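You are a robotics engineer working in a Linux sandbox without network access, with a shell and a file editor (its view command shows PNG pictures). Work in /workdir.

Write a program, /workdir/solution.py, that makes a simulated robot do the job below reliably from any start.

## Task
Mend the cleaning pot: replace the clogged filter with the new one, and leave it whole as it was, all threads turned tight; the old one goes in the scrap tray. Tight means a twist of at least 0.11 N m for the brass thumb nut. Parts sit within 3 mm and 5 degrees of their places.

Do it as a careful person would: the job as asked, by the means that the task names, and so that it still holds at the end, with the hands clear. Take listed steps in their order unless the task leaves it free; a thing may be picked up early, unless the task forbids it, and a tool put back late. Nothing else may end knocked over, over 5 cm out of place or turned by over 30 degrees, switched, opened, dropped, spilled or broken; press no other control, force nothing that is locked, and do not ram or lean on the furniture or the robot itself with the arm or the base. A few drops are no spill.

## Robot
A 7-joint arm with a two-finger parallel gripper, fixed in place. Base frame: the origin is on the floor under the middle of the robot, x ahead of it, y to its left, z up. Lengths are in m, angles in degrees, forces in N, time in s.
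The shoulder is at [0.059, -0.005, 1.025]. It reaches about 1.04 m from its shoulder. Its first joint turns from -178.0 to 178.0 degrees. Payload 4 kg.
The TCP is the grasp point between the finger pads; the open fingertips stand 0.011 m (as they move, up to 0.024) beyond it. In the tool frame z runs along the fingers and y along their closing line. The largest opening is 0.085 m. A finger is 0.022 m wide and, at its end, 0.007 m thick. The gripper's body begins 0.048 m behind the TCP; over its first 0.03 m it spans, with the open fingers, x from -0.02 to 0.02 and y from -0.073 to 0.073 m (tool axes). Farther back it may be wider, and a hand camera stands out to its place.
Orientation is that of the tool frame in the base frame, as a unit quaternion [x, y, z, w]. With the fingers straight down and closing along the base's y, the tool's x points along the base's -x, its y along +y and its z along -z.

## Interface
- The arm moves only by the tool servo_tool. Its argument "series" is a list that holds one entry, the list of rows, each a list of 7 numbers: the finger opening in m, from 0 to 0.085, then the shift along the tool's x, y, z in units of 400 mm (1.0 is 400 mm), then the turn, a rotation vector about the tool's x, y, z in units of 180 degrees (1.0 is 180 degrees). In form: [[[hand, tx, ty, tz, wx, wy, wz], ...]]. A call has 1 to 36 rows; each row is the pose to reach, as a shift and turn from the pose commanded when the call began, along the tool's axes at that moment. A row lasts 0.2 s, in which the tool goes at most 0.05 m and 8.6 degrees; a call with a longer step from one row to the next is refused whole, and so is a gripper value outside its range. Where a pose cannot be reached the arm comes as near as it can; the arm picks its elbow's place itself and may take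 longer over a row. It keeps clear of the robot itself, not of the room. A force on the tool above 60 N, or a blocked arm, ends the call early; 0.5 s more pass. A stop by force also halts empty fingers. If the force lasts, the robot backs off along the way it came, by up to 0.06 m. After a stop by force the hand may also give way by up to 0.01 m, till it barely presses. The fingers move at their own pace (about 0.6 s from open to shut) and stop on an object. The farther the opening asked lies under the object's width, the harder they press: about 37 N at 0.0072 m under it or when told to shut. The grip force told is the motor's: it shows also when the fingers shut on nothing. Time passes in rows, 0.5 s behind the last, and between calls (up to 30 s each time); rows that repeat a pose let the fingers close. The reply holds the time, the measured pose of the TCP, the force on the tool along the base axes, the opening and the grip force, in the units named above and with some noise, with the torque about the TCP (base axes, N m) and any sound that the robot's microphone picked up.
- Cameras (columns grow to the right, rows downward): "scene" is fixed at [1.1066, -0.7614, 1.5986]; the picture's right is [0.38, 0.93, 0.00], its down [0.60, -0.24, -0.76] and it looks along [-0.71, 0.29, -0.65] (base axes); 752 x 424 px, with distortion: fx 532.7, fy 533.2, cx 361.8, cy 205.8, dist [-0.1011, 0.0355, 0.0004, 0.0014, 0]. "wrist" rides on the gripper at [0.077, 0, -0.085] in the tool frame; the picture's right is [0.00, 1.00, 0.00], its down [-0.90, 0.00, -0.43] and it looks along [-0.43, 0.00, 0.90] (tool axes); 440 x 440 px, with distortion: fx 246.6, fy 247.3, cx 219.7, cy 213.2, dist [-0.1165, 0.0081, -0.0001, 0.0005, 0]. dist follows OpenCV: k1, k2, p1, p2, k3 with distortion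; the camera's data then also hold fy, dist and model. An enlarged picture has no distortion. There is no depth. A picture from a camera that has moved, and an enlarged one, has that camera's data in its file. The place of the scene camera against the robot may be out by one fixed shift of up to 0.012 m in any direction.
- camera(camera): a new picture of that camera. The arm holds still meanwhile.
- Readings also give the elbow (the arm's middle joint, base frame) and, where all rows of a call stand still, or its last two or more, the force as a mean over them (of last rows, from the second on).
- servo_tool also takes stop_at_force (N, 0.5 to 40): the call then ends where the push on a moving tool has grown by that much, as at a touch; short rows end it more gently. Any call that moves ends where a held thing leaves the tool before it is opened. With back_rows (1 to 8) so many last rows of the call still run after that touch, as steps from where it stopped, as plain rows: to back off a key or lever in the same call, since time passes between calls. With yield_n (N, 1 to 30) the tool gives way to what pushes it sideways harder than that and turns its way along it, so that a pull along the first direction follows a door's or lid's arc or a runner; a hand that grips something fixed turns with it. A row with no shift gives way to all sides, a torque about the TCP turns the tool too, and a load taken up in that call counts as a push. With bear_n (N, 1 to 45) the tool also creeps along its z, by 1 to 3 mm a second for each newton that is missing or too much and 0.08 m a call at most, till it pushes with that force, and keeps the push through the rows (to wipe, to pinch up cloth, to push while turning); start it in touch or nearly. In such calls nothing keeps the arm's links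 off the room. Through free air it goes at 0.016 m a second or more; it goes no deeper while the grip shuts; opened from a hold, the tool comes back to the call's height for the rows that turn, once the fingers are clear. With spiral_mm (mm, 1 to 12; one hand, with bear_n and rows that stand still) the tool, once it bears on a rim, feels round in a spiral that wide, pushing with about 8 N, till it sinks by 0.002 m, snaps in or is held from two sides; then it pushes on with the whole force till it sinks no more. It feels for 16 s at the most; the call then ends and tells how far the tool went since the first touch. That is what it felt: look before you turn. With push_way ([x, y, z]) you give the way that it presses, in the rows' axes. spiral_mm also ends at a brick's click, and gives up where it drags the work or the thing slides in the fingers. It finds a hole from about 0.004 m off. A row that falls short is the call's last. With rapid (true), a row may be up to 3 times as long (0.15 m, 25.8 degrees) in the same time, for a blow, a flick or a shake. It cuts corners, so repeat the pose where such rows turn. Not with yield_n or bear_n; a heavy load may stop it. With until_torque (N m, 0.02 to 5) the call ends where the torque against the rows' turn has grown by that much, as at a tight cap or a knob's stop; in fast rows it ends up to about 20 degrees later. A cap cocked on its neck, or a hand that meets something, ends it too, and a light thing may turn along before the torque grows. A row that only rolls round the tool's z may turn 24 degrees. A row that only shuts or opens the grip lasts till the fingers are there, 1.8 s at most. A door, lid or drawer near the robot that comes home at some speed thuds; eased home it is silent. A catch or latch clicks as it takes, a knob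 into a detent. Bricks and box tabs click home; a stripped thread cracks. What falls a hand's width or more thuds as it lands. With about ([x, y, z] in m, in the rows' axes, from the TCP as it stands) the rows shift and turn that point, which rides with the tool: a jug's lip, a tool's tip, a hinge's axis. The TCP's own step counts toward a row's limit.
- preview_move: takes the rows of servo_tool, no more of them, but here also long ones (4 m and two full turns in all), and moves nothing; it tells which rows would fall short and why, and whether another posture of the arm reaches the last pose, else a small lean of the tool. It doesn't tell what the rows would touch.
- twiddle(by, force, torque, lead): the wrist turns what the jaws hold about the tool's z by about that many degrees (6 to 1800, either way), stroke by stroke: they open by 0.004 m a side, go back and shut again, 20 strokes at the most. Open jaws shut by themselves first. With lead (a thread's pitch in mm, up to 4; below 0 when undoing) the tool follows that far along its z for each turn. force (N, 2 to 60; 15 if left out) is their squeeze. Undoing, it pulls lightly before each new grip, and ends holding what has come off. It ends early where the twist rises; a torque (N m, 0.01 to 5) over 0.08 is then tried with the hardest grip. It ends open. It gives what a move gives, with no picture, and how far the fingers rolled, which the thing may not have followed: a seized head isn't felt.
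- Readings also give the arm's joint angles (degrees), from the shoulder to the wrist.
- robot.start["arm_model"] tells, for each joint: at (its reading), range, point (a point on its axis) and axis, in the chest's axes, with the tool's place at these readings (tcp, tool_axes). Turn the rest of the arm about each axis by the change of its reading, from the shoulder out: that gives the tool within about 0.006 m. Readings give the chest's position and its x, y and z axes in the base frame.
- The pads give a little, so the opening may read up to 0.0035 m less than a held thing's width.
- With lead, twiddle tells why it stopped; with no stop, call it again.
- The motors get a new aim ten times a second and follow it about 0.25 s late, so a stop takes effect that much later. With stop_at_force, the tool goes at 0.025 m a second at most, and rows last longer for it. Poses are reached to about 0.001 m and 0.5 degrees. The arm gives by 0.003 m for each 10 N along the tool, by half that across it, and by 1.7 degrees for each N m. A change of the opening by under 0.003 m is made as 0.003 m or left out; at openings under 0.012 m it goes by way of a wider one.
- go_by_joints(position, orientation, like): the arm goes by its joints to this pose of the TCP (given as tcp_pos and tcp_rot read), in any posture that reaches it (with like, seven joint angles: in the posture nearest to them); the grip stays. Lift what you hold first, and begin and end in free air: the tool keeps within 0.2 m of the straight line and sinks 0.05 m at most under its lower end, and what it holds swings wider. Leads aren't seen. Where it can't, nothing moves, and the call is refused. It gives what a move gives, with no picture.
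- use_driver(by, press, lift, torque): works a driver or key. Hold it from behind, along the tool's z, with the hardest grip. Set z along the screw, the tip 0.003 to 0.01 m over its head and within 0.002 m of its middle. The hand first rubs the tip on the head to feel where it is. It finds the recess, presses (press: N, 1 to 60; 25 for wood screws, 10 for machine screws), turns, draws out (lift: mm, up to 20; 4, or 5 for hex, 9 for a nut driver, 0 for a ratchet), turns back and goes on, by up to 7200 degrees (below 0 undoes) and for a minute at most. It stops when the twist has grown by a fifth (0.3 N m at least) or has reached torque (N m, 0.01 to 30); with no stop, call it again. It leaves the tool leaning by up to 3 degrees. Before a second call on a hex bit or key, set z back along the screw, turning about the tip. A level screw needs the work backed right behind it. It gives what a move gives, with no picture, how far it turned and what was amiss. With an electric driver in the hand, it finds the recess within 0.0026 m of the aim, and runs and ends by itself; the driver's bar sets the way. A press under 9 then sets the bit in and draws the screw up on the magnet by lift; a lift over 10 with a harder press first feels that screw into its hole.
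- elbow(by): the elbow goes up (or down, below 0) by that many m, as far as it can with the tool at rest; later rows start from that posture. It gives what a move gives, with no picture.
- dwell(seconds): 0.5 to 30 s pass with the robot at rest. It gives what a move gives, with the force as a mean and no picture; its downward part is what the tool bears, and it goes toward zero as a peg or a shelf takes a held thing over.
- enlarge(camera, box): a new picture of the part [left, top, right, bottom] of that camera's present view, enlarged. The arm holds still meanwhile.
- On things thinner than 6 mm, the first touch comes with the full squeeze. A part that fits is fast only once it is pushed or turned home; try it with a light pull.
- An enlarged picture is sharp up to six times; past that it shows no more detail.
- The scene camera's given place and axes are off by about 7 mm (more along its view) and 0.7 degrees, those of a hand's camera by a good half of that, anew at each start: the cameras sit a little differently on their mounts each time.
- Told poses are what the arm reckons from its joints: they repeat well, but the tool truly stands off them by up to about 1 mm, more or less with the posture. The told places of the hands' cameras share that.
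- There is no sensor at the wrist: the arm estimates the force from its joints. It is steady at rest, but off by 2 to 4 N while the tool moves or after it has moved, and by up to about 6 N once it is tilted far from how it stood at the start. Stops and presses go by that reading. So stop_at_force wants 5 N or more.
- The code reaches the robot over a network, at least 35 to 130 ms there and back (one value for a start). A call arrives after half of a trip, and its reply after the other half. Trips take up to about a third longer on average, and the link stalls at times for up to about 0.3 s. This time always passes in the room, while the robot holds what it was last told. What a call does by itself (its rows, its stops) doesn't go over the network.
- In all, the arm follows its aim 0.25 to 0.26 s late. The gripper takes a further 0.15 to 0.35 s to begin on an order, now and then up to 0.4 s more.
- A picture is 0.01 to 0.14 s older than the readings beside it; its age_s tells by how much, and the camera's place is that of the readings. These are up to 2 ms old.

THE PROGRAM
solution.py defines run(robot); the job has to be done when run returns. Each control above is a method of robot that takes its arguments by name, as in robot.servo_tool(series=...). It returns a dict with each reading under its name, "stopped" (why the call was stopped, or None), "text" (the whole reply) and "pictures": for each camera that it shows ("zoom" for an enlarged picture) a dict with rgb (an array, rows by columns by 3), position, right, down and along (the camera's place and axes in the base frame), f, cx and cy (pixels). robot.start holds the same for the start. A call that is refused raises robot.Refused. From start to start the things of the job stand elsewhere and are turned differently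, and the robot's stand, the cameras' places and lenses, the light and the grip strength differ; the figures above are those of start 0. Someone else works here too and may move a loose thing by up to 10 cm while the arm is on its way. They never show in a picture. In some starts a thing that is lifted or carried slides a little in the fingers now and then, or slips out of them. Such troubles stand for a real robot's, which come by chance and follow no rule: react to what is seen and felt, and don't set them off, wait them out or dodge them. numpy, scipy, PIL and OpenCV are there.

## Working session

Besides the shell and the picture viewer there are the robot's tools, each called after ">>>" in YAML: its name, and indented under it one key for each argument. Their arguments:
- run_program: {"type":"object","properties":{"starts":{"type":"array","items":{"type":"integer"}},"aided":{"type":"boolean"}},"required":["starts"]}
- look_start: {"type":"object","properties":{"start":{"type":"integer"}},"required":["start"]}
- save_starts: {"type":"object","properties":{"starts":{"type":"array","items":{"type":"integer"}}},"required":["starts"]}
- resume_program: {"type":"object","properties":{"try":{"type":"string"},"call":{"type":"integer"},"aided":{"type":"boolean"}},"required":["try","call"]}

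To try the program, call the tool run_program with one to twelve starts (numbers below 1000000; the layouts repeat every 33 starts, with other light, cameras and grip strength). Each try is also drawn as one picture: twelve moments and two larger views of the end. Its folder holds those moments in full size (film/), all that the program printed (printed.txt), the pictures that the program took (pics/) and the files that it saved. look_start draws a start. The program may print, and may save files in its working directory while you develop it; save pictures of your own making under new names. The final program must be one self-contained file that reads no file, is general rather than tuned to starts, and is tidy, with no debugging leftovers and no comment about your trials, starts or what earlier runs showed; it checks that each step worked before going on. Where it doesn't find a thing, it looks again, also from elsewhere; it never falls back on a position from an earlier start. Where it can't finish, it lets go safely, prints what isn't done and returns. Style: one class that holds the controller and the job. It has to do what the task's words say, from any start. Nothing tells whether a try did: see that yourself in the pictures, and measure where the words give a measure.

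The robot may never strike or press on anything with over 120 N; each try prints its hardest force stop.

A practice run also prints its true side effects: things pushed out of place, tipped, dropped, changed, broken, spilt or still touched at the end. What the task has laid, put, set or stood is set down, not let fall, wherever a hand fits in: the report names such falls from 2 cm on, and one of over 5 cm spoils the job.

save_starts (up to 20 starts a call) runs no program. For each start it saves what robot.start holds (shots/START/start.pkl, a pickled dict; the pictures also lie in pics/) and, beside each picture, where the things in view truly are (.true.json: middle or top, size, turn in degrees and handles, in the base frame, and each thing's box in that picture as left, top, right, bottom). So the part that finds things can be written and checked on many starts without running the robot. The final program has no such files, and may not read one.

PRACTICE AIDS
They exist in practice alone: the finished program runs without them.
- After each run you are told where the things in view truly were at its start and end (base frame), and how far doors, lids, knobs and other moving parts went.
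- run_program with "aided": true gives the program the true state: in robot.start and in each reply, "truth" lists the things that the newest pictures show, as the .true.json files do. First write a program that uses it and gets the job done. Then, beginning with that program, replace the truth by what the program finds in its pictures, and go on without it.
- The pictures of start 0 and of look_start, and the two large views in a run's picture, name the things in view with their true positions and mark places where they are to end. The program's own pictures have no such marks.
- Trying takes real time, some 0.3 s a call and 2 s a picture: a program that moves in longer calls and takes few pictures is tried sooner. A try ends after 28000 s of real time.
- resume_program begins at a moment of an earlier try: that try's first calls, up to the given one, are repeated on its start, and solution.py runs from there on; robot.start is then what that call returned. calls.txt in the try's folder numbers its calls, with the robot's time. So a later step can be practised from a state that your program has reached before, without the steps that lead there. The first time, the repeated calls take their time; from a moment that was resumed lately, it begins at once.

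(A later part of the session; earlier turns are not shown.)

```bash
cd /workdir && cp src/main.py solution.py && diff dev/main_050.py src/main.py; wc -l solution.py; python -c "import ast;ast.parse(open('solution.py').read())"; sed -n 1,420p solution.py
```

```text
39a40
> FIRST_STROKE = 20            # just starts the nut: until the fingers have opened once, the pot may turn along
167c168
<             self.twiddle(360, torque=SNUG)
---
>             self.twiddle(FIRST_STROKE, torque=SNUG)
1171 solution.py
"""Mend the cleaning pot: nut and guard off, clogged filter to the scrap tray, new filter, guard and nut on."""
from collections import namedtuple
from itertools import chain

import cv2
import numpy as np
from scipy.optimize import least_squares
from scipy.spatial.transform import Rotation

# A round edge, in m along a thing's axis from its base. With low < high it is the outline of a solid
# cylinder; with low == high a flat ring, of which side names the half that is used, seen from the camera.
Edge = namedtuple('Edge', 'tone radius low high side')
# seat: the base's height over the table on the pot; waist: the height at which the pads take it;
# outline: all that tells how it lies, its body first; face: the edges that place it best when upright.
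Part = namedtuple('Part', 'name radius height seat waist outline face')
Sighting = namedtuple('Sighting', 'base axis quality evidence picture points pixels normals')
Hold = namedtuple('Hold', 'part base axis')

LID = Edge('dark', 0.04086, 0.0836, 0.0836, 'far')
KNURL = Edge('brass', 0.0126, 0.0043, 0.016, 'all')
CAGE = Edge('blue', 0.0179, 0.0006, 0.0298, 'all')
CAP_RIM = Edge('any', 0.0129, 0.026, 0.026, 'far')
CAP_HOLE = Edge('dark', 0.00305, 0.026, 0.026, 'near')
FILTER_FACE = (CAP_RIM, CAP_HOLE, Edge('dark', 0.013, 0.0016, 0.0016, 'near'))
NUT = Part('thumb nut', 0.0126, 0.016, 0.118, 0.0075,
           (KNURL, Edge('any', 0.008, 0.0, 0.0043, 'all'), Edge('any', 0.0032, 0.0, 0.0, 'all')), (KNURL,))
GUARD = Part('guard', 0.0179, 0.03, 0.088, 0.016,
             (CAGE, Edge('any', 0.0033, 0.03, 0.03, 'all'), Edge('dark', 0.014, 0.0, 0.0, 'all'),
              Edge('any', 0.018, 0.006, 0.006, 'near'), Edge('any', 0.018, 0.021, 0.021, 'near')), (CAGE,))
NEW = Part('new filter', 0.013, 0.026, 0.088, 0.013,
           (Edge('any', 0.0128, 0.002, 0.026, 'all'), Edge('black', 0.013, 0.0, 0.002, 'all'), CAP_HOLE), FILTER_FACE)
OLD = Part('clogged filter', 0.013, 0.026, 0.088, 0.013,
           (Edge('dark', 0.0129, 0.0, 0.026, 'all'), Edge('brown', 0.0129, 0.002, 0.026, 'all'),
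            Edge('any', 0.0129, 0.0, 0.026, 'all')), FILTER_FACE)

UP = np.array([0.0, 0.0, 1.0])
TABLE_HEIGHT = 0.74          # first guess; a touch on the nut corrects it
STUD_TOP = 0.127
THREAD_PITCH = 0.001
FIRST_STROKE = 20            # just starts the nut: until the fingers have opened once, the pot may turn along
LOOSE, SNUG = 0.05, 0.1      # N m: a nut that runs freely takes less, one that bears on the guard more
TIGHT, AMPLE = 0.15, 0.22    # the least and the aim: over the 0.11 asked, as the wrist reads a twist only roughly
TRAY_HALF = (0.054, 0.039)
TRAY_FLOOR, TRAY_RIM = 0.004, 0.018
CRUISE = 0.195               # the TCP's height over the table at which a held part clears the pot
FINGERTIP = 0.0238           # beyond the TCP, with the fingers shut
BITE = 0.019                 # a part's waist lies this far beyond the TCP
UPPER_ARM, FOREARM, HAND_LENGTH = 0.421, 0.314, 0.3095
STRETCH = 0.729              # from the shoulder to the wrist at most
PITCH_RANGE = (-35.0, 50.0)  # about the closing line, above 0 with the hand camera raised
TOPPLE = 22.0                # let go at a lesser tilt, a part settles as meant
CLEAR_STEP = {'brass': 0.08, 'brown': 0.025, 'blue': 0.06, 'any': 0.04, 'dark': 0.12, 'black': 0.3}
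CELL = 0.002
ATTEMPTS = 8


class PotMender:
    """Finds the things with the cameras, moves the arm and does the job."""

    def __init__(self, robot):
        self.robot = robot
        self.state = robot.start
        self.opening = min(robot.start['opening'], 0.085)
        joints = np.array(robot.start['arm_model']['point'])
        self.shoulder = robot.start['chest position'] + np.array([*joints[0, :2], joints[1, 2]])
        self.lenses = {name: dict(picture, camera=name) for name, picture in robot.start['pictures'].items()}
        wrist = self.lenses['wrist']
        self.eye = {key: np.array(wrist[key]) @ self.axes for key in ('right', 'down', 'along')}
        self.eye['position'] = (wrist['position'] - self.position) @ self.axes
        self.mount = np.zeros(6)
        self.table = TABLE_HEIGHT
        self.pot = self.tray = self.held = None
        self.tray_turn = 0.0
        self.fitted = {OLD, GUARD, NUT}
        self.places = {}
        self.failed_grasps = []

    # ------------------------------------------------------------------ the job

    def mend(self):
        steps = [('measure the pot', self.study_pot),
                 ('find the scrap tray', self.find_tray),
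                 ('find the new filter', lambda: self.find(NEW)),
                 ('take the thumb nut off', lambda: self.put_aside(NUT)),
                 ('take the guard off', lambda: self.put_aside(GUARD)),
                 ('put the clogged filter in the scrap tray', self.scrap_filter),
                 ('fit the new filter', lambda: self.fit_on(NEW)),
                 ('fit the guard', lambda: self.fit_on(GUARD)),
                 ('screw the thumb nut tight', self.screw_nut)]
        for index, (name, step) in enumerate(steps):
            if not self.persist(name, step):
                self.persist('let go', self.withdraw)
                print('Not done: ' + '; '.join(name for name, _ in steps[index:]) + '.')
                return
        self.persist('clear the hand', self.withdraw)
        print('The pot is mended and the clogged filter lies in the scrap tray.')

    def persist(self, name, step):
        """Every step begins by looking how things stand, so after a setback it is simply begun again."""
        for _ in range(ATTEMPTS):
            try:
                step()
                return True
            except (RuntimeError, self.robot.Refused) as setback:
                print(f'Setback ({name}): {setback}')
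        return False

    def study_pot(self):
        """Learn the hand camera's error from views round the pot, and the table's height from a touch."""
        self.mount, self.table = np.zeros(6), TABLE_HEIGHT
        self.find_pot()
        views = [self.view_pot(CRUISE, turn) for turn in (110, -110, 0)]
        self.learn_mount(views)
        top = self.pot + (NUT.seat + NUT.height + FINGERTIP) * UP
        self.move(top + 0.02 * UP, self.frame(top), opening=0.0)
        touched = self.move(top - 0.01 * UP, step=0.002, force=6)
        self.table += self.position[2] - top[2]
        self.move(self.position + 0.015 * UP)
        if not touched:
            raise RuntimeError('the nut was not under the fingers')
        self.set_fingers(self.gape(NUT))
        self.learn_mount(views)
        views += [self.view_pot(NUT.seat + NUT.waist + BITE + 0.002, turn) for turn in (0, 110)]
        self.learn_mount(views)

    def view_pot(self, height, turn):
        position = self.pot + height * UP
        downward = self.position[2] > position[2] + 0.01
        if self.move(position, self.frame(position, turn), force=10 if downward else None):
            raise RuntimeError('the hand met something over the pot')
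        picture = self.look(self.pot + 0.105 * UP, 0.06)
        seen = self.fit(picture, self.stack(self.fitted), self.pot, reach=0.025, lift=0.015)
        if seen.quality < 0.6:
            raise RuntimeError('the pot is no longer where it was')
        return seen

    def put_aside(self, part):
        self.take(part)
        self.park()

    def scrap_filter(self):
        self.take(OLD)
        self.find_tray()
        if not self.set_down([self.tray + TRAY_FLOOR * UP]):
            raise RuntimeError('the hand does not fit into the tray')
        self.find(OLD)
        if not self.in_tray(self.places[OLD]):
            raise RuntimeError('the clogged filter is not in the tray')

    def fit_on(self, part):
        if part not in self.fitted or self.on_stud(part) is None:
            self.take_upright(part, 20)
            self.thread_on()
            self.release()
            self.fitted.add(part)
        seen = self.on_stud(part)
        if seen is None or abs(seen.base[2] - self.table - part.seat) > 0.002:
            if seen is not None:
                self.take(part)
            raise RuntimeError(f'the {part.name} is not on its seat')

    def screw_nut(self):
        if NUT not in self.fitted or self.on_stud(NUT) is None:
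            self.take_upright(NUT, 2)
            self.thread_on()
            self.held = None
            self.fitted.add(NUT)
            self.twiddle(FIRST_STROKE, torque=SNUG)
        if not any(self.run_down() for _ in range(8)):
            self.take(NUT)
            raise RuntimeError('the nut does not run down to the guard')
        twist = 0.0
        for by in (24, 32, 28, 36):
            if twist < AMPLE:
                twist = max(twist, self.tighten(by))
        if twist < TIGHT:
            raise RuntimeError('the nut does not bear the full twist')

    def withdraw(self):
        """Set down what is still held and lift the hand clear."""
        if self.held:
            self.park()
        self.rise()
        position = self.position + 0.08 * UP
        self.move(position, self.frame(position))

    # ------------------------------------------------------------------ the nut on its thread

    def centre_on_nut(self, turn):
        """Bring the open fingers round the nut on the stud, and tell the gap between it and its seat."""
        for _ in range(4):
            seen = self.on_stud(NUT)
            if seen is None:
                raise RuntimeError('the nut is not on the stud')
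            target = seen.base + (NUT.waist + BITE) * UP
            axes = self.frame(target, turn)
            self.set_fingers(self.gape(NUT))
            if np.linalg.norm(target - self.position) > 0.008:
                self.approach(target, axes)
            elif axes[:, 0] @ self.axes[:, 0] < 0.95:
                self.move(target, axes)
            else:
                self.settle(target, axes)
                return seen.base[2] - self.table - NUT.seat
        raise RuntimeError('the pot does not stay in place')

    def twiddle(self, by, **limits):
        """Turn the nut along its thread, clockwise if by is above 0, and tell why it ended early, if it did."""
        self.note(self.robot.twiddle(by=float(by), lead=float(np.sign(by) * 1000 * THREAD_PITCH), **limits))
        self.opening = self.state['opening']
        return self.state['stopped'] or ''

    def unscrew(self):
        """Loosen the nut, twiddle it gently to where its thread ends and it turns no further, and lift it off."""
        gap = -np.inf
        for _ in range(12):
            before, gap = gap, self.centre_on_nut(-120)
            if gap < 0.001:
                self.twiddle(-750, force=15 if gap > before + 0.0003 else 35)
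            elif self.twiddle(-750, torque=LOOSE) and self.lifts_off():
                self.take_note(NUT, self.position - (NUT.waist + BITE) * UP, UP)
                return
        raise RuntimeError('the nut does not come off')

    def lifts_off(self):
        """Pull at the nut with less than the pot's weight, and let go again unless it comes."""
        self.set_fingers(0.0)
        stuck = self.move(self.position + 0.008 * UP, step=0.0005, force=7)
        if stuck:
            self.set_fingers(self.gape(NUT))
        return not stuck

    def run_down(self):
        """Twiddle the nut on by up to two turns, and tell whether it is then snug on the guard."""
        by = np.clip(360 * self.centre_on_nut(0) / THREAD_PITCH + 120, 60, 720)
        return 'twist' in self.twiddle(by, torque=SNUG) and self.centre_on_nut(0) < 0.001

    def tighten(self, by):
        """Turn the snug nut on, leaning on it to keep the pot still, and tell the twist that it then bears."""
        self.centre_on_nut(0)
        self.set_fingers(0.0)
        self.move(self.position - 0.0035 * UP)
        self.send([[0, 0, 0, 0, 0, turn / 180] for turn in range(2, by + 1, 2)])
        loaded = self.state['ft_torque'][2]
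        self.set_fingers(self.gape(NUT))
        return loaded - self.state['ft_torque'][2]

    # ------------------------------------------------------------------ handling parts

    @staticmethod
    def gape(part):
        return 2 * part.radius + 0.014

    def take(self, part):
        """Get the part into the hand from wherever it is, and lift it."""
        if self.held is None:
            seen = self.find(part)
            if part is NUT and part in self.fitted:
                self.unscrew()
            else:
                self.grasp(part, seen)
        if part in self.fitted:
            self.fitted.remove(part)
            self.move(self.position + (STUD_TOP + 0.005 - self.held_height()) * UP, step=0.01)
        self.rise()

    def take_upright(self, part, slant):
        """Hold the part within slant degrees of the tool's axis, standing it up on the table as needed."""
        for _ in range(6):
            self.take(part)
            if -self.held.axis[2] > np.cos(np.radians(slant)):
                return
            self.park()
        raise RuntimeError(f'the {part.name} will not stand upright')

    def grasp(self, part, seen):
        position, axes, seen = self.plan_grasp(part, seen)
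        self.failed_grasps.append((position, axes))
        self.approach(position, axes, self.gape(part))
        shift = self.shift_of(part, seen) if seen.axis[2] > 0.99 else np.zeros(3)
        self.settle(position + shift, axes)
        self.set_fingers(0.0)
        width = part.height if abs(axes[:, 1] @ seen.axis) > 0.7 else 2 * part.radius
        if abs(self.state['opening'] - width) > 0.005:
            self.set_fingers(self.gape(part))
            raise RuntimeError(f'the fingers did not close on the {part.name}')
        self.failed_grasps.clear()
        self.take_note(part, seen.base + shift, seen.axis)

    def shift_of(self, part, seen):
        """How far the upright part, now between the open fingers, stands from where it was seen."""
        if part in self.fitted:
            shape, base, reach, half = self.stack(self.fitted), self.pot, 0.012, 0.05
        else:
            shape, base, reach, half = part.face, seen.base, 0.008, 0.035
        check = self.fit(self.look(seen.base + part.waist * UP, half), shape, base, reach=reach)
        if check.quality < 0.4 or np.linalg.norm(check.base - base) > 0.005:
            raise RuntimeError(f'the {part.name} is no longer where it was')
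        return check.base - base

    def take_note(self, part, base, axis):
        self.held = Hold(part, (base - self.position) @ self.axes, axis @ self.axes)

    def held_pose(self):
        return self.position + self.axes @ self.held.base, self.axes @ self.held.axis

    def held_height(self):
        return self.held_pose()[0][2] - self.table

    def check_hold(self, picture):
        """See where the upright part now sits in the fingers, and tell whether it was seen there."""
        part, (base, axis) = self.held.part, self.held_pose()
        seen = self.fit(picture, part.face, base, axis, reach=0.004, lift=0.012)
        if abs(seen.base[2] - base[2]) < 0.0018:
            seen = self.fit(picture, part.face, base, axis, reach=0.004)
        if seen.quality > 0.5:
            self.take_note(part, seen.base, axis)
        return seen.quality > 0.5

    def held_pitch(self):
        """The tool's pitch at which the held part stands upright."""
        return np.degrees(np.arctan2(self.held.axis[0], -self.held.axis[2]))

    def thread_on(self):
        """Lower the held part over the stud until it rests on the pot, or the nut on the thread's start."""
        part = self.held.part
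        entry = STUD_TOP - (part.height - 0.002 if part is GUARD else 0.0)
        home = STUD_TOP - 0.002 if part is NUT else part.seat + 0.004
        for _ in range(4):
            axes = self.frame(self.pot, pitch=0.0 if part is NUT else self.held_pitch())
            self.hover_with_part(axes)
            self.move(self.place_for(self.pot + (STUD_TOP + 0.004) * UP, axes), axes, step=0.02)
            if part is not GUARD or not self.move(self.place_for(self.pot + (entry + 0.004) * UP, axes), force=8):
                self.settle(self.place_for(self.pot + (entry + 0.002) * UP, axes), axes)
                self.move(self.place_for(self.pot + (part.seat - 0.012) * UP, axes), step=0.002, force=6)
                for _ in range(2):
                    if self.held_height() > home:
                        self.send([[0.0] * 6] * 5, bear_n=6, spiral_mm=3, push_way=list(map(float, -UP @ axes)))
            if part is not NEW:
                self.check_hold(self.look(self.pot + 0.115 * UP, 0.055))
            if self.held_height() < home:
                return
            self.move(self.position + (STUD_TOP + 0.005 - self.held_height()) * UP, step=0.01)
        self.park()
        raise RuntimeError(f'the {part.name} does not go over the stud')

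    def hover_with_part(self, axes):
        """Hold the part beside the stud, where one picture shows both it and the pot's lid."""
        for _ in range(2):
            back = self.frame(self.pot)[:, 0] * 0.035
            position = self.place_for(self.pot - back + (STUD_TOP + 0.018) * UP, axes)
            self.travel(position, axes)
            self.move(position, axes)
            picture = self.look(self.pot - back / 2 + 0.125 * UP, 0.06)
            if self.track_pot(picture):
                if self.check_hold(picture):
                    return
                part = self.held.part
                self.park()
                raise RuntimeError(f'the {part.name} has turned in the fingers')
            self.find_pot()
        raise RuntimeError('the pot does not stay in place')

    def place_for(self, base, axes):
        """Where the TCP must be for the held part's base to be there."""
        return base - axes @ self.held.base

    def park(self):
        """Set the held part down on a bare piece of the table."""
        self.rise()
        for camera in ('scene', 'wrist'):
            spots = self.parking_spots(self.snap(camera))
            if self.set_down(spots, check_bare=True):
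                return
        raise RuntimeError('there is no free place on the table')

    def set_down(self, spots, check_bare=False):
        """Put the held part on the first of these spots that has room for the hand."""
        part = self.held.part
        for spot in spots:
            axes = self.plan_set_down(spot)
            if axes is None:
                continue
            self.travel(self.rest_position(spot, axes), axes)
            if check_bare:
                cells = self.grid(spot, 0.15)
                near = np.linalg.norm(cells - spot[:2], axis=-1) < 0.025
                picture = self.snap('wrist')
                visible = self.plan(picture, self.unhidden(picture), cells, 0.0)[0][near] > 0.5
                if np.mean(visible & ~self.bare(picture, cells)[near]) > 0.1:
                    continue
            if self.held.axis[2] < -0.99 and self.held_pose()[1][2] > 0.9:
                self.check_hold(self.look(self.position + BITE * self.axes[:, 2], 0.04))
            position = self.rest_position(spot, axes)
            self.approach(position + 0.015 * UP, axes)
            self.move(position - 0.02 * UP, step=0.002, force=6)
            if self.position[2] > position[2] + 0.014:
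                raise RuntimeError('the part met something above the table')
            self.places[part] = spot
            self.release()
            return True
        return False

    def rest_position(self, spot, axes):
        """Where the TCP is when the held part rests with its middle over the spot."""
        part, axis = self.held.part, axes @ self.held.axis
        return self.place_for(self.resting_base(part, spot, axis), axes)

    @staticmethod
    def resting_base(part, spot, axis):
        slope = np.sqrt(max(0.0, 1 - axis[2] ** 2))
        depth = max(edge.radius * slope - height * axis[2] for edge in part.outline for height in edge[2:4])
        return spot + depth * UP - axis * [1, 1, 0] * part.height / 2

    def release(self):
        part, self.held = self.held.part, None
        self.set_fingers(self.gape(part))
        self.move(self.position + 0.03 * UP, step=0.015)

    # ------------------------------------------------------------------ choosing poses
```

```bash
cd /workdir && sed -n 420,820p solution.py
```

```text
    # ------------------------------------------------------------------ choosing poses

    def plan_grasp(self, part, seen):
        """The best grasp, and how the part sits in it: one lying far out is taken askew and turns in the fingers."""
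        if part in self.fitted:
            return seen.base + (part.waist + BITE) * UP, self.frame(seen.base), seen
        for skew in (0, 15, -15, 30, -30, 45, -45):
            axis = Rotation.from_euler('z', skew, degrees=True).apply(seen.axis)
            base = self.middle(part, seen) - axis * part.height / 2
            options = list(self.grasps(part, base + (part.waist if axis[2] > 0.9 else part.height * 0.55) * axis, axis))
            if options:
                return (*min(options, key=lambda option: option[0])[1:], seen._replace(base=base, axis=axis))
        raise RuntimeError(f'the {part.name} lies out of reach')

    def grasps(self, part, waist, axis):
        """The grasps in reach as (cost, position, axes): cheap with room round the hand and little work left."""
        hand, obstacles = self.hand(self.gape(part)), self.obstacles(waist, part)
        for work, line, along in self.grips(axis, self.frame(waist)[:, 1]):
            lean = np.degrees(np.arccos(np.clip(-along[2], -1, 1)))
            if lean > 66:
                continue
            axes = np.column_stack([np.cross(line, along), line, along])
            points = waist - BITE * along + hand @ axes.T
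            astride = any(self.in_tray(waist + side * line * self.gape(part) / 2) != self.in_tray(waist)
                          for side in (1, -1))
            floor = self.table + TRAY_RIM if astride else self.places[part][2]
            raised = max(0.0, floor + 0.0015 - points[:, 2].min())
            position = waist - BITE * along + raised * UP
            turn = abs(self.attitude(position, axes)[0])
            if raised < 0.0075 and turn <= 136 - 0.4 * lean and self.suits_arm(position, axes):
                room = self.room(points + raised * UP, obstacles)
                cost = work * (part is not OLD) + 0.2 * lean + 30 * max(lean - 50, 0) + 0.05 * turn + 4000 * raised
                cost += 100 * abs(line[2]) - 8000 * min(room, 0.008) - 40000 * min(room - 0.001, 0)
                cost += sum(150 * max(0.0, 1 - np.linalg.norm(axes - tried) / 0.8)
                            for place, tried in self.failed_grasps if np.linalg.norm(place - position) < 0.02)
                yield cost, position, axes

    @staticmethod
    def grips(axis, across):
        """The ways to hold a round part, as (work left to stand it up, closing line, the fingers' way)."""
        if abs(axis[2]) < 0.99:
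            across = np.cross(UP, axis) / np.linalg.norm(np.cross(UP, axis))
        lines = Rotation.from_rotvec(np.outer(np.arange(0, 360, 15), axis), degrees=True).apply(across)
        pitches = np.arange(-180, 180, 5)
        for line in lines:
            alongs = Rotation.from_rotvec(np.outer(pitches, line), degrees=True).apply(-axis)
            for pitch, along in zip(pitches, alongs):
                tilt, stands = PotMender.best_rest(pitch)[1:]
                if axis[2] > 0.99:
                    yield (20 + abs(pitch) if pitch else 0), line, along
                else:
                    yield (0 if stands else 100) + 2 * tilt, line, along
            if abs(axis[2]) < 0.2:
                yield from ((120, sign * axis, line) for sign in (1, -1))

    @staticmethod
    def best_rest(upright):
        """For a part that is upright at that pitch: the pitch to let go at, the tilt left, and whether it stands."""
        pitch = np.clip(upright, *PITCH_RANGE)
        if abs(upright - pitch) <= TOPPLE:
            return pitch, abs(upright - pitch), True
        lying = min(upright + np.array([-270, -90, 90, 270]), key=lambda rest: abs(rest - np.mean(PITCH_RANGE)))
        pitch = np.clip(lying, *PITCH_RANGE)
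        return pitch, abs(lying - pitch), False

    def plan_set_down(self, spot):
        """Tool axes that stand the held part up on the spot, or lay it so that the next grasp can."""
        part = self.held.part
        if abs(self.held.axis[1]) > 0.7:
            pitch = 0.0
        elif part is OLD:
            pitch = np.clip((self.held_pitch() + 40) % 90 - 40, *PITCH_RANGE)
        else:
            pitch = self.best_rest(self.held_pitch())[0]
        hand, obstacles, options = self.hand(self.gape(part)), self.obstacles(spot, part), []
        for turn in (0, 30, -30, 60, -60, 90, -90):
            axes = self.frame(spot, turn, pitch)
            position = self.rest_position(spot, axes)
            room = self.room(position + hand @ axes.T, obstacles)
            if self.suits_arm(position, axes) and room > 0.003:
                outward = abs(axes @ self.held.axis @ self.frame(spot)[:, 0])
                options.append((0.1 * abs(turn) + 30 * outward - 1000 * min(room, 0.01), axes))
        return min(options, key=lambda option: option[0])[1] if options else None

    def suits_arm(self, position, axes):
        """Whether the arm gets there, and up from there, with its wrist bent the usual way and not too far."""
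        if not self.reaches(position + 0.02 * UP, axes):
            return False
        for point in (position, self.on_table(position) + CRUISE * UP):
            along = self.leaned_into_reach(point, axes)[:, 2]
            wrist = point - HAND_LENGTH * along - self.shoulder
            span, outward = np.linalg.norm(wrist), self.frame(self.shoulder + wrist)[:, 0]
            if span < 0.26:
                return False
            slope = (np.arcsin(wrist[2] / span)
                     - np.arccos((span ** 2 + FOREARM ** 2 - UPPER_ARM ** 2) / (2 * span * FOREARM)))
            if (along @ (outward * np.sin(slope) - UP * np.cos(slope)) < 0.15
                    or along @ (outward * np.cos(slope) + UP * np.sin(slope)) < -0.33):
                return False
        return True

    def hand(self, opening):
        """Points on the hand and on its camera's line of sight, in the tool's axes."""
        inner = opening / 2
        layers = [(FINGERTIP, -0.011, 0.011, inner, inner + 0.007), (0.008, -0.011, 0.011, inner, inner + 0.01),
                  (-0.012, -0.014, 0.014, inner, inner + 0.024), (-0.03, -0.02, 0.02, inner, inner + 0.032),
                  (-0.048, -0.02, 0.02, 0.0, inner + 0.035), (-0.075, -0.035, 0.035, 0.0, 0.06),
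                  (-0.076, 0.05, 0.098, 0.0, 0.022), (-0.09, -0.065, 0.106, 0.0, 0.03),
                  (-0.13, -0.065, 0.09, 0.0, 0.045), (-0.18, -0.085, 0.085, 0.0, 0.06)]
        points = [(x, side * y, z) for z, left, right, near, far in layers for x in np.linspace(left, right, 7)
                  for y in np.linspace(near, far, 3) for side in (1, -1)]
        return np.vstack([points, np.linspace(self.eye['position'], [0.0, 0.0, BITE], 9)[1:7]])

    def obstacles(self, place, part):
        """What stands round a part at that place, as upright cylinders (x, y, radius, top)."""
        pot = [(0.02 if self.fitted else 0.004, 0.136)]
        if place[2] < self.table + LID.high:
            pot += [(0.047, 0.088), (0.055, 0.11)]
        posts = [(*self.pot[:2], radius, top) for radius, top in pot]
        posts += [(*spot[:2], 0.02, 0.036) for other, spot in self.places.items()
                  if other is not part and other not in self.fitted]
        if self.tray is not None:
            posts += [(*point[:2], 0.004, TRAY_RIM) for point in self.tray_rim()]
        return np.array(posts) + [0, 0, 0, self.table]

    @staticmethod
    def room(points, obstacles):
        beside = np.linalg.norm(points[:, None, :2] - obstacles[:, :2], axis=2) - obstacles[:, 2]
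        return np.maximum(beside, points[:, 2:] - obstacles[:, 3]).min()

    def tray_axes(self):
        return Rotation.from_euler('z', self.tray_turn, degrees=True).as_matrix()[:, :2]

    def tray_rim(self):
        corners = np.array([(1, 1), (-1, 1), (-1, -1), (1, -1), (1, 1)]) * TRAY_HALF
        rim = np.vstack([np.linspace(start, end, 12) for start, end in zip(corners, corners[1:])])
        return self.tray + rim @ self.tray_axes().T

    def parking_spots(self, picture):
        """Bare places in easy reach, the best first: near the pot and well away from everything."""
        cells = self.grid(self.pot, 0.4)
        free = cv2.distanceTransform(self.bare(picture, cells).astype(np.uint8), cv2.DIST_L2, 5) * CELL
        away = np.linalg.norm(cells - self.pot[:2], axis=-1)
        out = np.linalg.norm(cells - self.shoulder[:2], axis=-1)
        usable = (free > 0.04) & (away > 0.175) & (out > 0.4) & (out < 0.67)
        for part, place in self.places.items():
            if part not in self.fitted and part is not self.held.part:
                usable &= np.linalg.norm(cells - place[:2], axis=-1) > 0.075
        score = usable * (1 - away + 1.2 * np.minimum(free, 0.1))
        return [self.on_table(cells[index]) for index in self.peaks(score, 0.1, 8, 0.04)]

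    # ------------------------------------------------------------------ finding things

    @staticmethod
    def search(name, confirm, *leads):
        """Try one likely place after another, until a close look confirms one."""
        for place in chain(*leads):
            found = confirm(place)
            if found is not None:
                return found
        raise RuntimeError(f'the {name} is nowhere to be seen')

    def survey(self, near, spots):
        """The spots that wide pictures of both cameras suggest, with the hand at one place after another."""
        yield from spots(self.snap('scene'))
        if near is None:
            near, height = self.position, self.position[2]
        else:
            height = self.table + 0.28
        outward, aside = self.frame(near)[:, :2].T
        for out, across, turn in ((-0.05, 0, 0), (0, 0.15, 90), (0, -0.15, -90), (-0.18, 0, 0), (0.1, 0, 0)):
            self.look_from(np.array([*(near + out * outward + across * aside)[:2], height]), turn)
            yield from spots(self.snap('wrist'))
            yield from spots(self.snap('scene'))

    def look_from(self, position, turn=0.0):
        """Take the hand camera there, or as near as is easy for the arm."""
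        out = (position - self.shoulder) * [1, 1, 0]
        position = position + out * (np.clip(np.linalg.norm(out), 0.3, 0.8) / np.linalg.norm(out) - 1)
        self.travel(position, self.frame(position, turn))

    def find_pot(self):
        def confirm(place):
            self.look_from(place + CRUISE * UP - 0.02 * self.frame(place)[:, 0])
            picture = self.look(place + 0.1 * UP, 0.085)
            seen = self.fit(picture, self.stack(self.fitted), place, reach=0.04, lift=0.005)
            return self.on_table(seen.base) if seen.quality > 0.5 else None

        known = [] if self.pot is None else [self.pot]
        self.pot = self.search('pot', confirm, known, self.survey(self.pot, self.pot_spots))

    def track_pot(self, picture):
        """Correct the pot's place from a close picture, guard on or off; tell whether it was seen there."""
        fits = [self.fit(picture, self.stack(parts), self.pot) for parts in ([], [GUARD])]
        seen = max(fits, key=lambda fit: fit.evidence)
        if seen.quality > 0.35:
            self.pot = seen.base
        return seen.quality > 0.35

    def on_stud(self, part):
        """The part as it sits on the stud, or None if it isn't there."""
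        if np.linalg.norm((self.position - self.pot)[:2]) > 0.03:
            self.find_pot()
        picture = self.look(self.pot + 0.11 * UP, 0.055)
        if not self.track_pot(picture):
            self.find_pot()
            picture = self.look(self.pot + 0.11 * UP, 0.055)
            self.track_pot(picture)
        shape = part.face if part in (NUT, GUARD) else (CAP_RIM._replace(side='all'),)
        seen = self.fit(picture, shape, self.pot + (part.seat + 0.003) * UP, reach=0.0003, lift=0.009)
        if seen.quality > 0.55:
            self.fitted.add(part)
            return seen
        self.fitted.discard(part)
        self.places[part] = self.pot
        return None

    def find_tray(self):
        def confirm(place):
            self.look_from(place + (CRUISE + 0.02) * UP - 0.07 * self.frame(place)[:, 0])
            cells = self.grid(place, 0.15)
            score, turns = self.tray_score(self.look(place, 0.11), cells)
            for index in self.peaks(score * (np.linalg.norm(cells - place[:2], axis=-1) < 0.045), 0.55, 1, 0.05):
                self.tray_turn = turns[index]
                return self.on_table(cells[index])
            return None

        def spots(picture):
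            cells = self.grid(self.pot, 0.5)
            score = self.tray_score(picture, cells)[0] * self.blur(self.bare(picture, cells), 0.075, 0.1) ** 0.5
            return [self.on_table(cells[index]) for index in self.peaks(score * self.in_range(cells), 0.45, 2, 0.06)]

        known = [] if self.tray is None else [self.tray]
        self.tray = self.search('scrap tray', confirm, known, self.survey([*known, self.pot][0], spots))

    def find(self, part):
        """See how the part lies, on the stud or anywhere else."""
        def confirm(place):
            away = (place - self.pot) * [1, 1, 0]
            outward = self.frame(place)[:, 0]
            away = away / np.linalg.norm(away) if 0.02 < np.linalg.norm(away) < 0.12 else outward
            self.look_from(self.on_table(place + 0.06 * away - self.eye['position'][0] * outward) + CRUISE * UP)
            seen = self.recognise(self.look(place + part.radius * UP, 0.06), part, place, 0.038)
            if seen is not None:
                self.places[part] = self.surface(self.middle(part, seen), place)
            return seen

        def spots(picture):
            sightings = [self.recognise(self.look(place, 0.045, picture['camera']), part, place, 0.02)
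                         for place in self.part_spots(picture, part, near)]
            return [self.on_table(self.middle(part, seen)) for seen in sightings if seen is not None]

        def ledges():
            self.find_tray()
            yield self.tray + TRAY_FLOOR * UP
            self.find_pot()
            yield from (self.pot + level * UP for level in (LID.high + 0.002, GUARD.seat + 0.012, NUT.seat))

        known = [self.places[part]] if part in self.places else []
        near = [*known, self.pot][0]
        if part in self.fitted or (known and np.linalg.norm((near - self.pot)[:2]) < 0.045):
            seen = self.on_stud(part)
            if seen is not None:
                return seen
        return self.search(part.name, confirm, known, self.survey(near, spots), ledges())

    def on_table(self, point):
        return np.array([*point[:2], self.table])

    def surface(self, point, level):
        """The point put on what a part there rests on: that level on the pot, else the tray's floor or the table."""
        if level[2] > self.table + LID.high / 2:
            return np.array([*point[:2], level[2]])
        return self.on_table(point) + TRAY_FLOOR * UP * self.in_tray(point)

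    def in_tray(self, point):
        return self.tray is not None and np.all(np.abs((point - self.tray) @ self.tray_axes()) < TRAY_HALF)

    def in_range(self, cells):
        out = np.linalg.norm(cells - self.shoulder[:2], axis=-1)
        return (out > 0.25) & (out < 1.02)

    # ------------------------------------------------------------------ rough places from wide pictures

    @staticmethod
    def grid(centre, half, cell=CELL):
        ticks = np.arange(-round(half / cell), round(half / cell) + 1) * cell
        return np.stack(np.meshgrid(centre[0] + ticks, centre[1] + ticks), -1)

    def plan(self, picture, image, cells, height):
        """The image as a map of the plane at that height over the table, and where the picture covers it."""
        pixels = self.project(picture, np.dstack([cells, np.full(cells.shape[:2], self.table + height)]))
        return self.sample(image, pixels), ((pixels >= 0) & (pixels < image.shape[::-1])).all(-1)

    def blur(self, values, inner, outer):
        """The mean of a map over a ring round each cell."""
        radius = np.linalg.norm(self.grid([0, 0], outer + CELL), axis=-1)
        ring = ((radius >= inner) & (radius <= outer)).astype(np.float32)
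        return np.maximum(cv2.filter2D(values.astype(np.float32), -1, ring / ring.sum()), values.min())

    @staticmethod
    def slopes(values):
        smooth = cv2.GaussianBlur(values, (0, 0), 1.0)
        return np.dstack([cv2.Sobel(smooth, -1, 1, 0), cv2.Sobel(smooth, -1, 0, 1)]) / 8

    def directions(self, values, full):
        """A map's slopes, cut to length 1 where they are steeper than full."""
        slopes = self.slopes(values)
        return slopes / np.maximum(np.linalg.norm(slopes, axis=-1, keepdims=True), full)

    @staticmethod
    def peaks(score, least, count, apart):
        score, found, span = score.copy(), [], round(apart / CELL)
        while len(found) < count and score.max() > least:
            row, column = np.unravel_index(score.argmax(), score.shape)
            found.append((row, column))
            score[max(row - span, 0):row + span + 1, max(column - span, 0):column + span + 1] = least
        return found

    def unhidden(self, picture, things=()):
        """1 where the picture shows neither the hand nor any of the things, each given by points round it."""
        mask = np.ones(picture['rgb'].shape[:2], np.float32)
        if picture['camera'] == 'wrist':
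            hand = self.hand(self.state['opening'] + 0.004)
            hand = hand[(hand[:, 2] > -0.07) & (np.abs(hand[:, 0]) < 0.021)]
            pieces = [hand[hand[:, 1] > 0.001], hand[hand[:, 1] < -0.001], hand[hand[:, 2] < -0.04]]
            if self.held:
                pieces.append(self.post(np.array([0, 0, -0.005]), 0.022, 0.045))
            things = [*things, *(self.position + piece @ self.axes.T for piece in pieces)]
        for points in things:
            hull = cv2.convexHull(np.clip(self.project(picture, points), -2000, 2000).astype(np.int32))
            cv2.fillConvexPoly(mask, hull, 0)
        return cv2.erode(mask, np.ones((7, 7)))

    @staticmethod
    def post(foot, radius, height):
        angles = np.radians(np.arange(0, 360, 20))
        return foot + np.array([(radius * np.cos(a), radius * np.sin(a), z) for a in angles for z in (0, height)])

    def bare(self, picture, cells):
        """Where the picture shows bare table: the smooth, light stretch round the map's middle."""
        dark, covered = self.plan(picture, self.tone(picture, 'dark'), cells, 0.0)
        smooth = covered & (np.linalg.norm(self.slopes(dark), axis=-1) < 0.25)
        middle = np.linalg.norm(cells - cells.mean((0, 1)), axis=-1) < 0.2
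        if not (smooth & middle).any():
            return smooth & middle
        smooth &= dark < np.percentile(dark[smooth & middle], 25) + 5.5
        labels = cv2.connectedComponents(smooth.astype(np.uint8), connectivity=4)[1]
        return labels == np.bincount(labels[smooth & middle]).argmax()

    def pot_spots(self, picture):
        """Dark round lids over a round foot, with the guard's blue above them while that is on."""
        eye, axes = self.camera_pose(picture)
        first = self.pot is None
        cells = self.grid(eye + axes[:, 2] * (self.table - eye[2]) / axes[2, 2] if first else self.pot,
                          0.6 if first else 0.25)
        score = 0
        for radius, height in ((0.047, 0.006), (LID.radius, LID.high)):
            dark, covered = self.plan(picture, self.tone(picture, 'dark'), cells, height)
            offsets = self.grid([0, 0], radius + 2 * CELL)
            distance = np.linalg.norm(offsets, axis=-1, keepdims=True)
            ring = np.maximum(1 - np.abs(distance - radius) / CELL, 0)
            inward = (-offsets / np.maximum(distance, CELL) * ring / ring.sum()).astype(np.float32)
            rising = self.directions(dark, 0.5)
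            score = score + sum(cv2.filter2D(rising[..., k], -1, inward[..., k]) for k in (0, 1))
        score *= np.clip((self.blur(dark, 0.024, 0.036) - self.blur(dark, 0.06, 0.09)) / 4, 0, 1)
        if GUARD in self.fitted:
            blue = self.plan(picture, self.tone(picture, 'blue'), cells, GUARD.seat + 0.012)[0]
            score *= np.clip(self.blur(blue, 0.0, 0.018) - self.blur(blue, 0.05, 0.07), 0, 1)
        score *= covered & self.in_range(cells)
        return [self.on_table(cells[index]) for index in self.peaks(score, 0.6, 2, 0.04)]

    def tray_score(self, picture, cells):
        """How well the tray's rim fits round each cell, and at what turn."""
        dark, covered = self.plan(picture, self.tone(picture, 'dark'), cells, 0.017)
        x, y = np.moveaxis(self.directions(dark, 0.33), -1, 0)
        offsets, scores, turns = self.grid([0, 0], 0.08), [], np.arange(0, 180, 5)
        for turn in np.radians(turns):
            cos, sin = np.cos(turn), np.sin(turn)
            along, across = np.abs(offsets @ [cos, sin]), np.abs(offsets @ [-sin, cos])
            ends = np.exp(-((along - TRAY_HALF[0]) / CELL) ** 2) * (across < TRAY_HALF[1] - 0.007)
            sides = np.exp(-((across - TRAY_HALF[1]) / CELL) ** 2) * (along < TRAY_HALF[0] - 0.007)
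            lengthwise = (x * x - y * y) * np.cos(2 * turn) + 2 * x * y * np.sin(2 * turn)
            rim = (ends / ends.sum() - sides / sides.sum()) / 2
            scores.append(cv2.filter2D(lengthwise.astype(np.float32), -1, rim))
        return np.max(scores, 0) * covered, turns[np.argmax(scores, 0)]

    def part_spots(self, picture, part, near):
        """Small things of the part's tone on the table, the likeliest first."""
        cells = self.grid(near, 0.5)
        things = [self.post(self.pot, 0.052, 0.09), self.post(self.pot + 0.09 * UP, 0.03, 0.045),
                  np.vstack([self.tray_rim(), self.tray_rim() + TRAY_RIM * UP])]
        things += [self.post(place, 0.016, 0.03) for other, place in self.places.items()
                   if other is not part and other not in self.fitted]
        clear, covered = self.plan(picture, self.unhidden(picture, things), cells, 0.012)
        tone = part.outline[0].tone
        values = self.plan(picture, self.tone(picture, 'dark' if tone == 'any' else tone), cells, 0.012)[0]
        bare = self.bare(picture, cells)
        if tone == 'any':
            values = np.linalg.norm(self.directions(values, 0.6), axis=-1)
        elif bare.any():
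```

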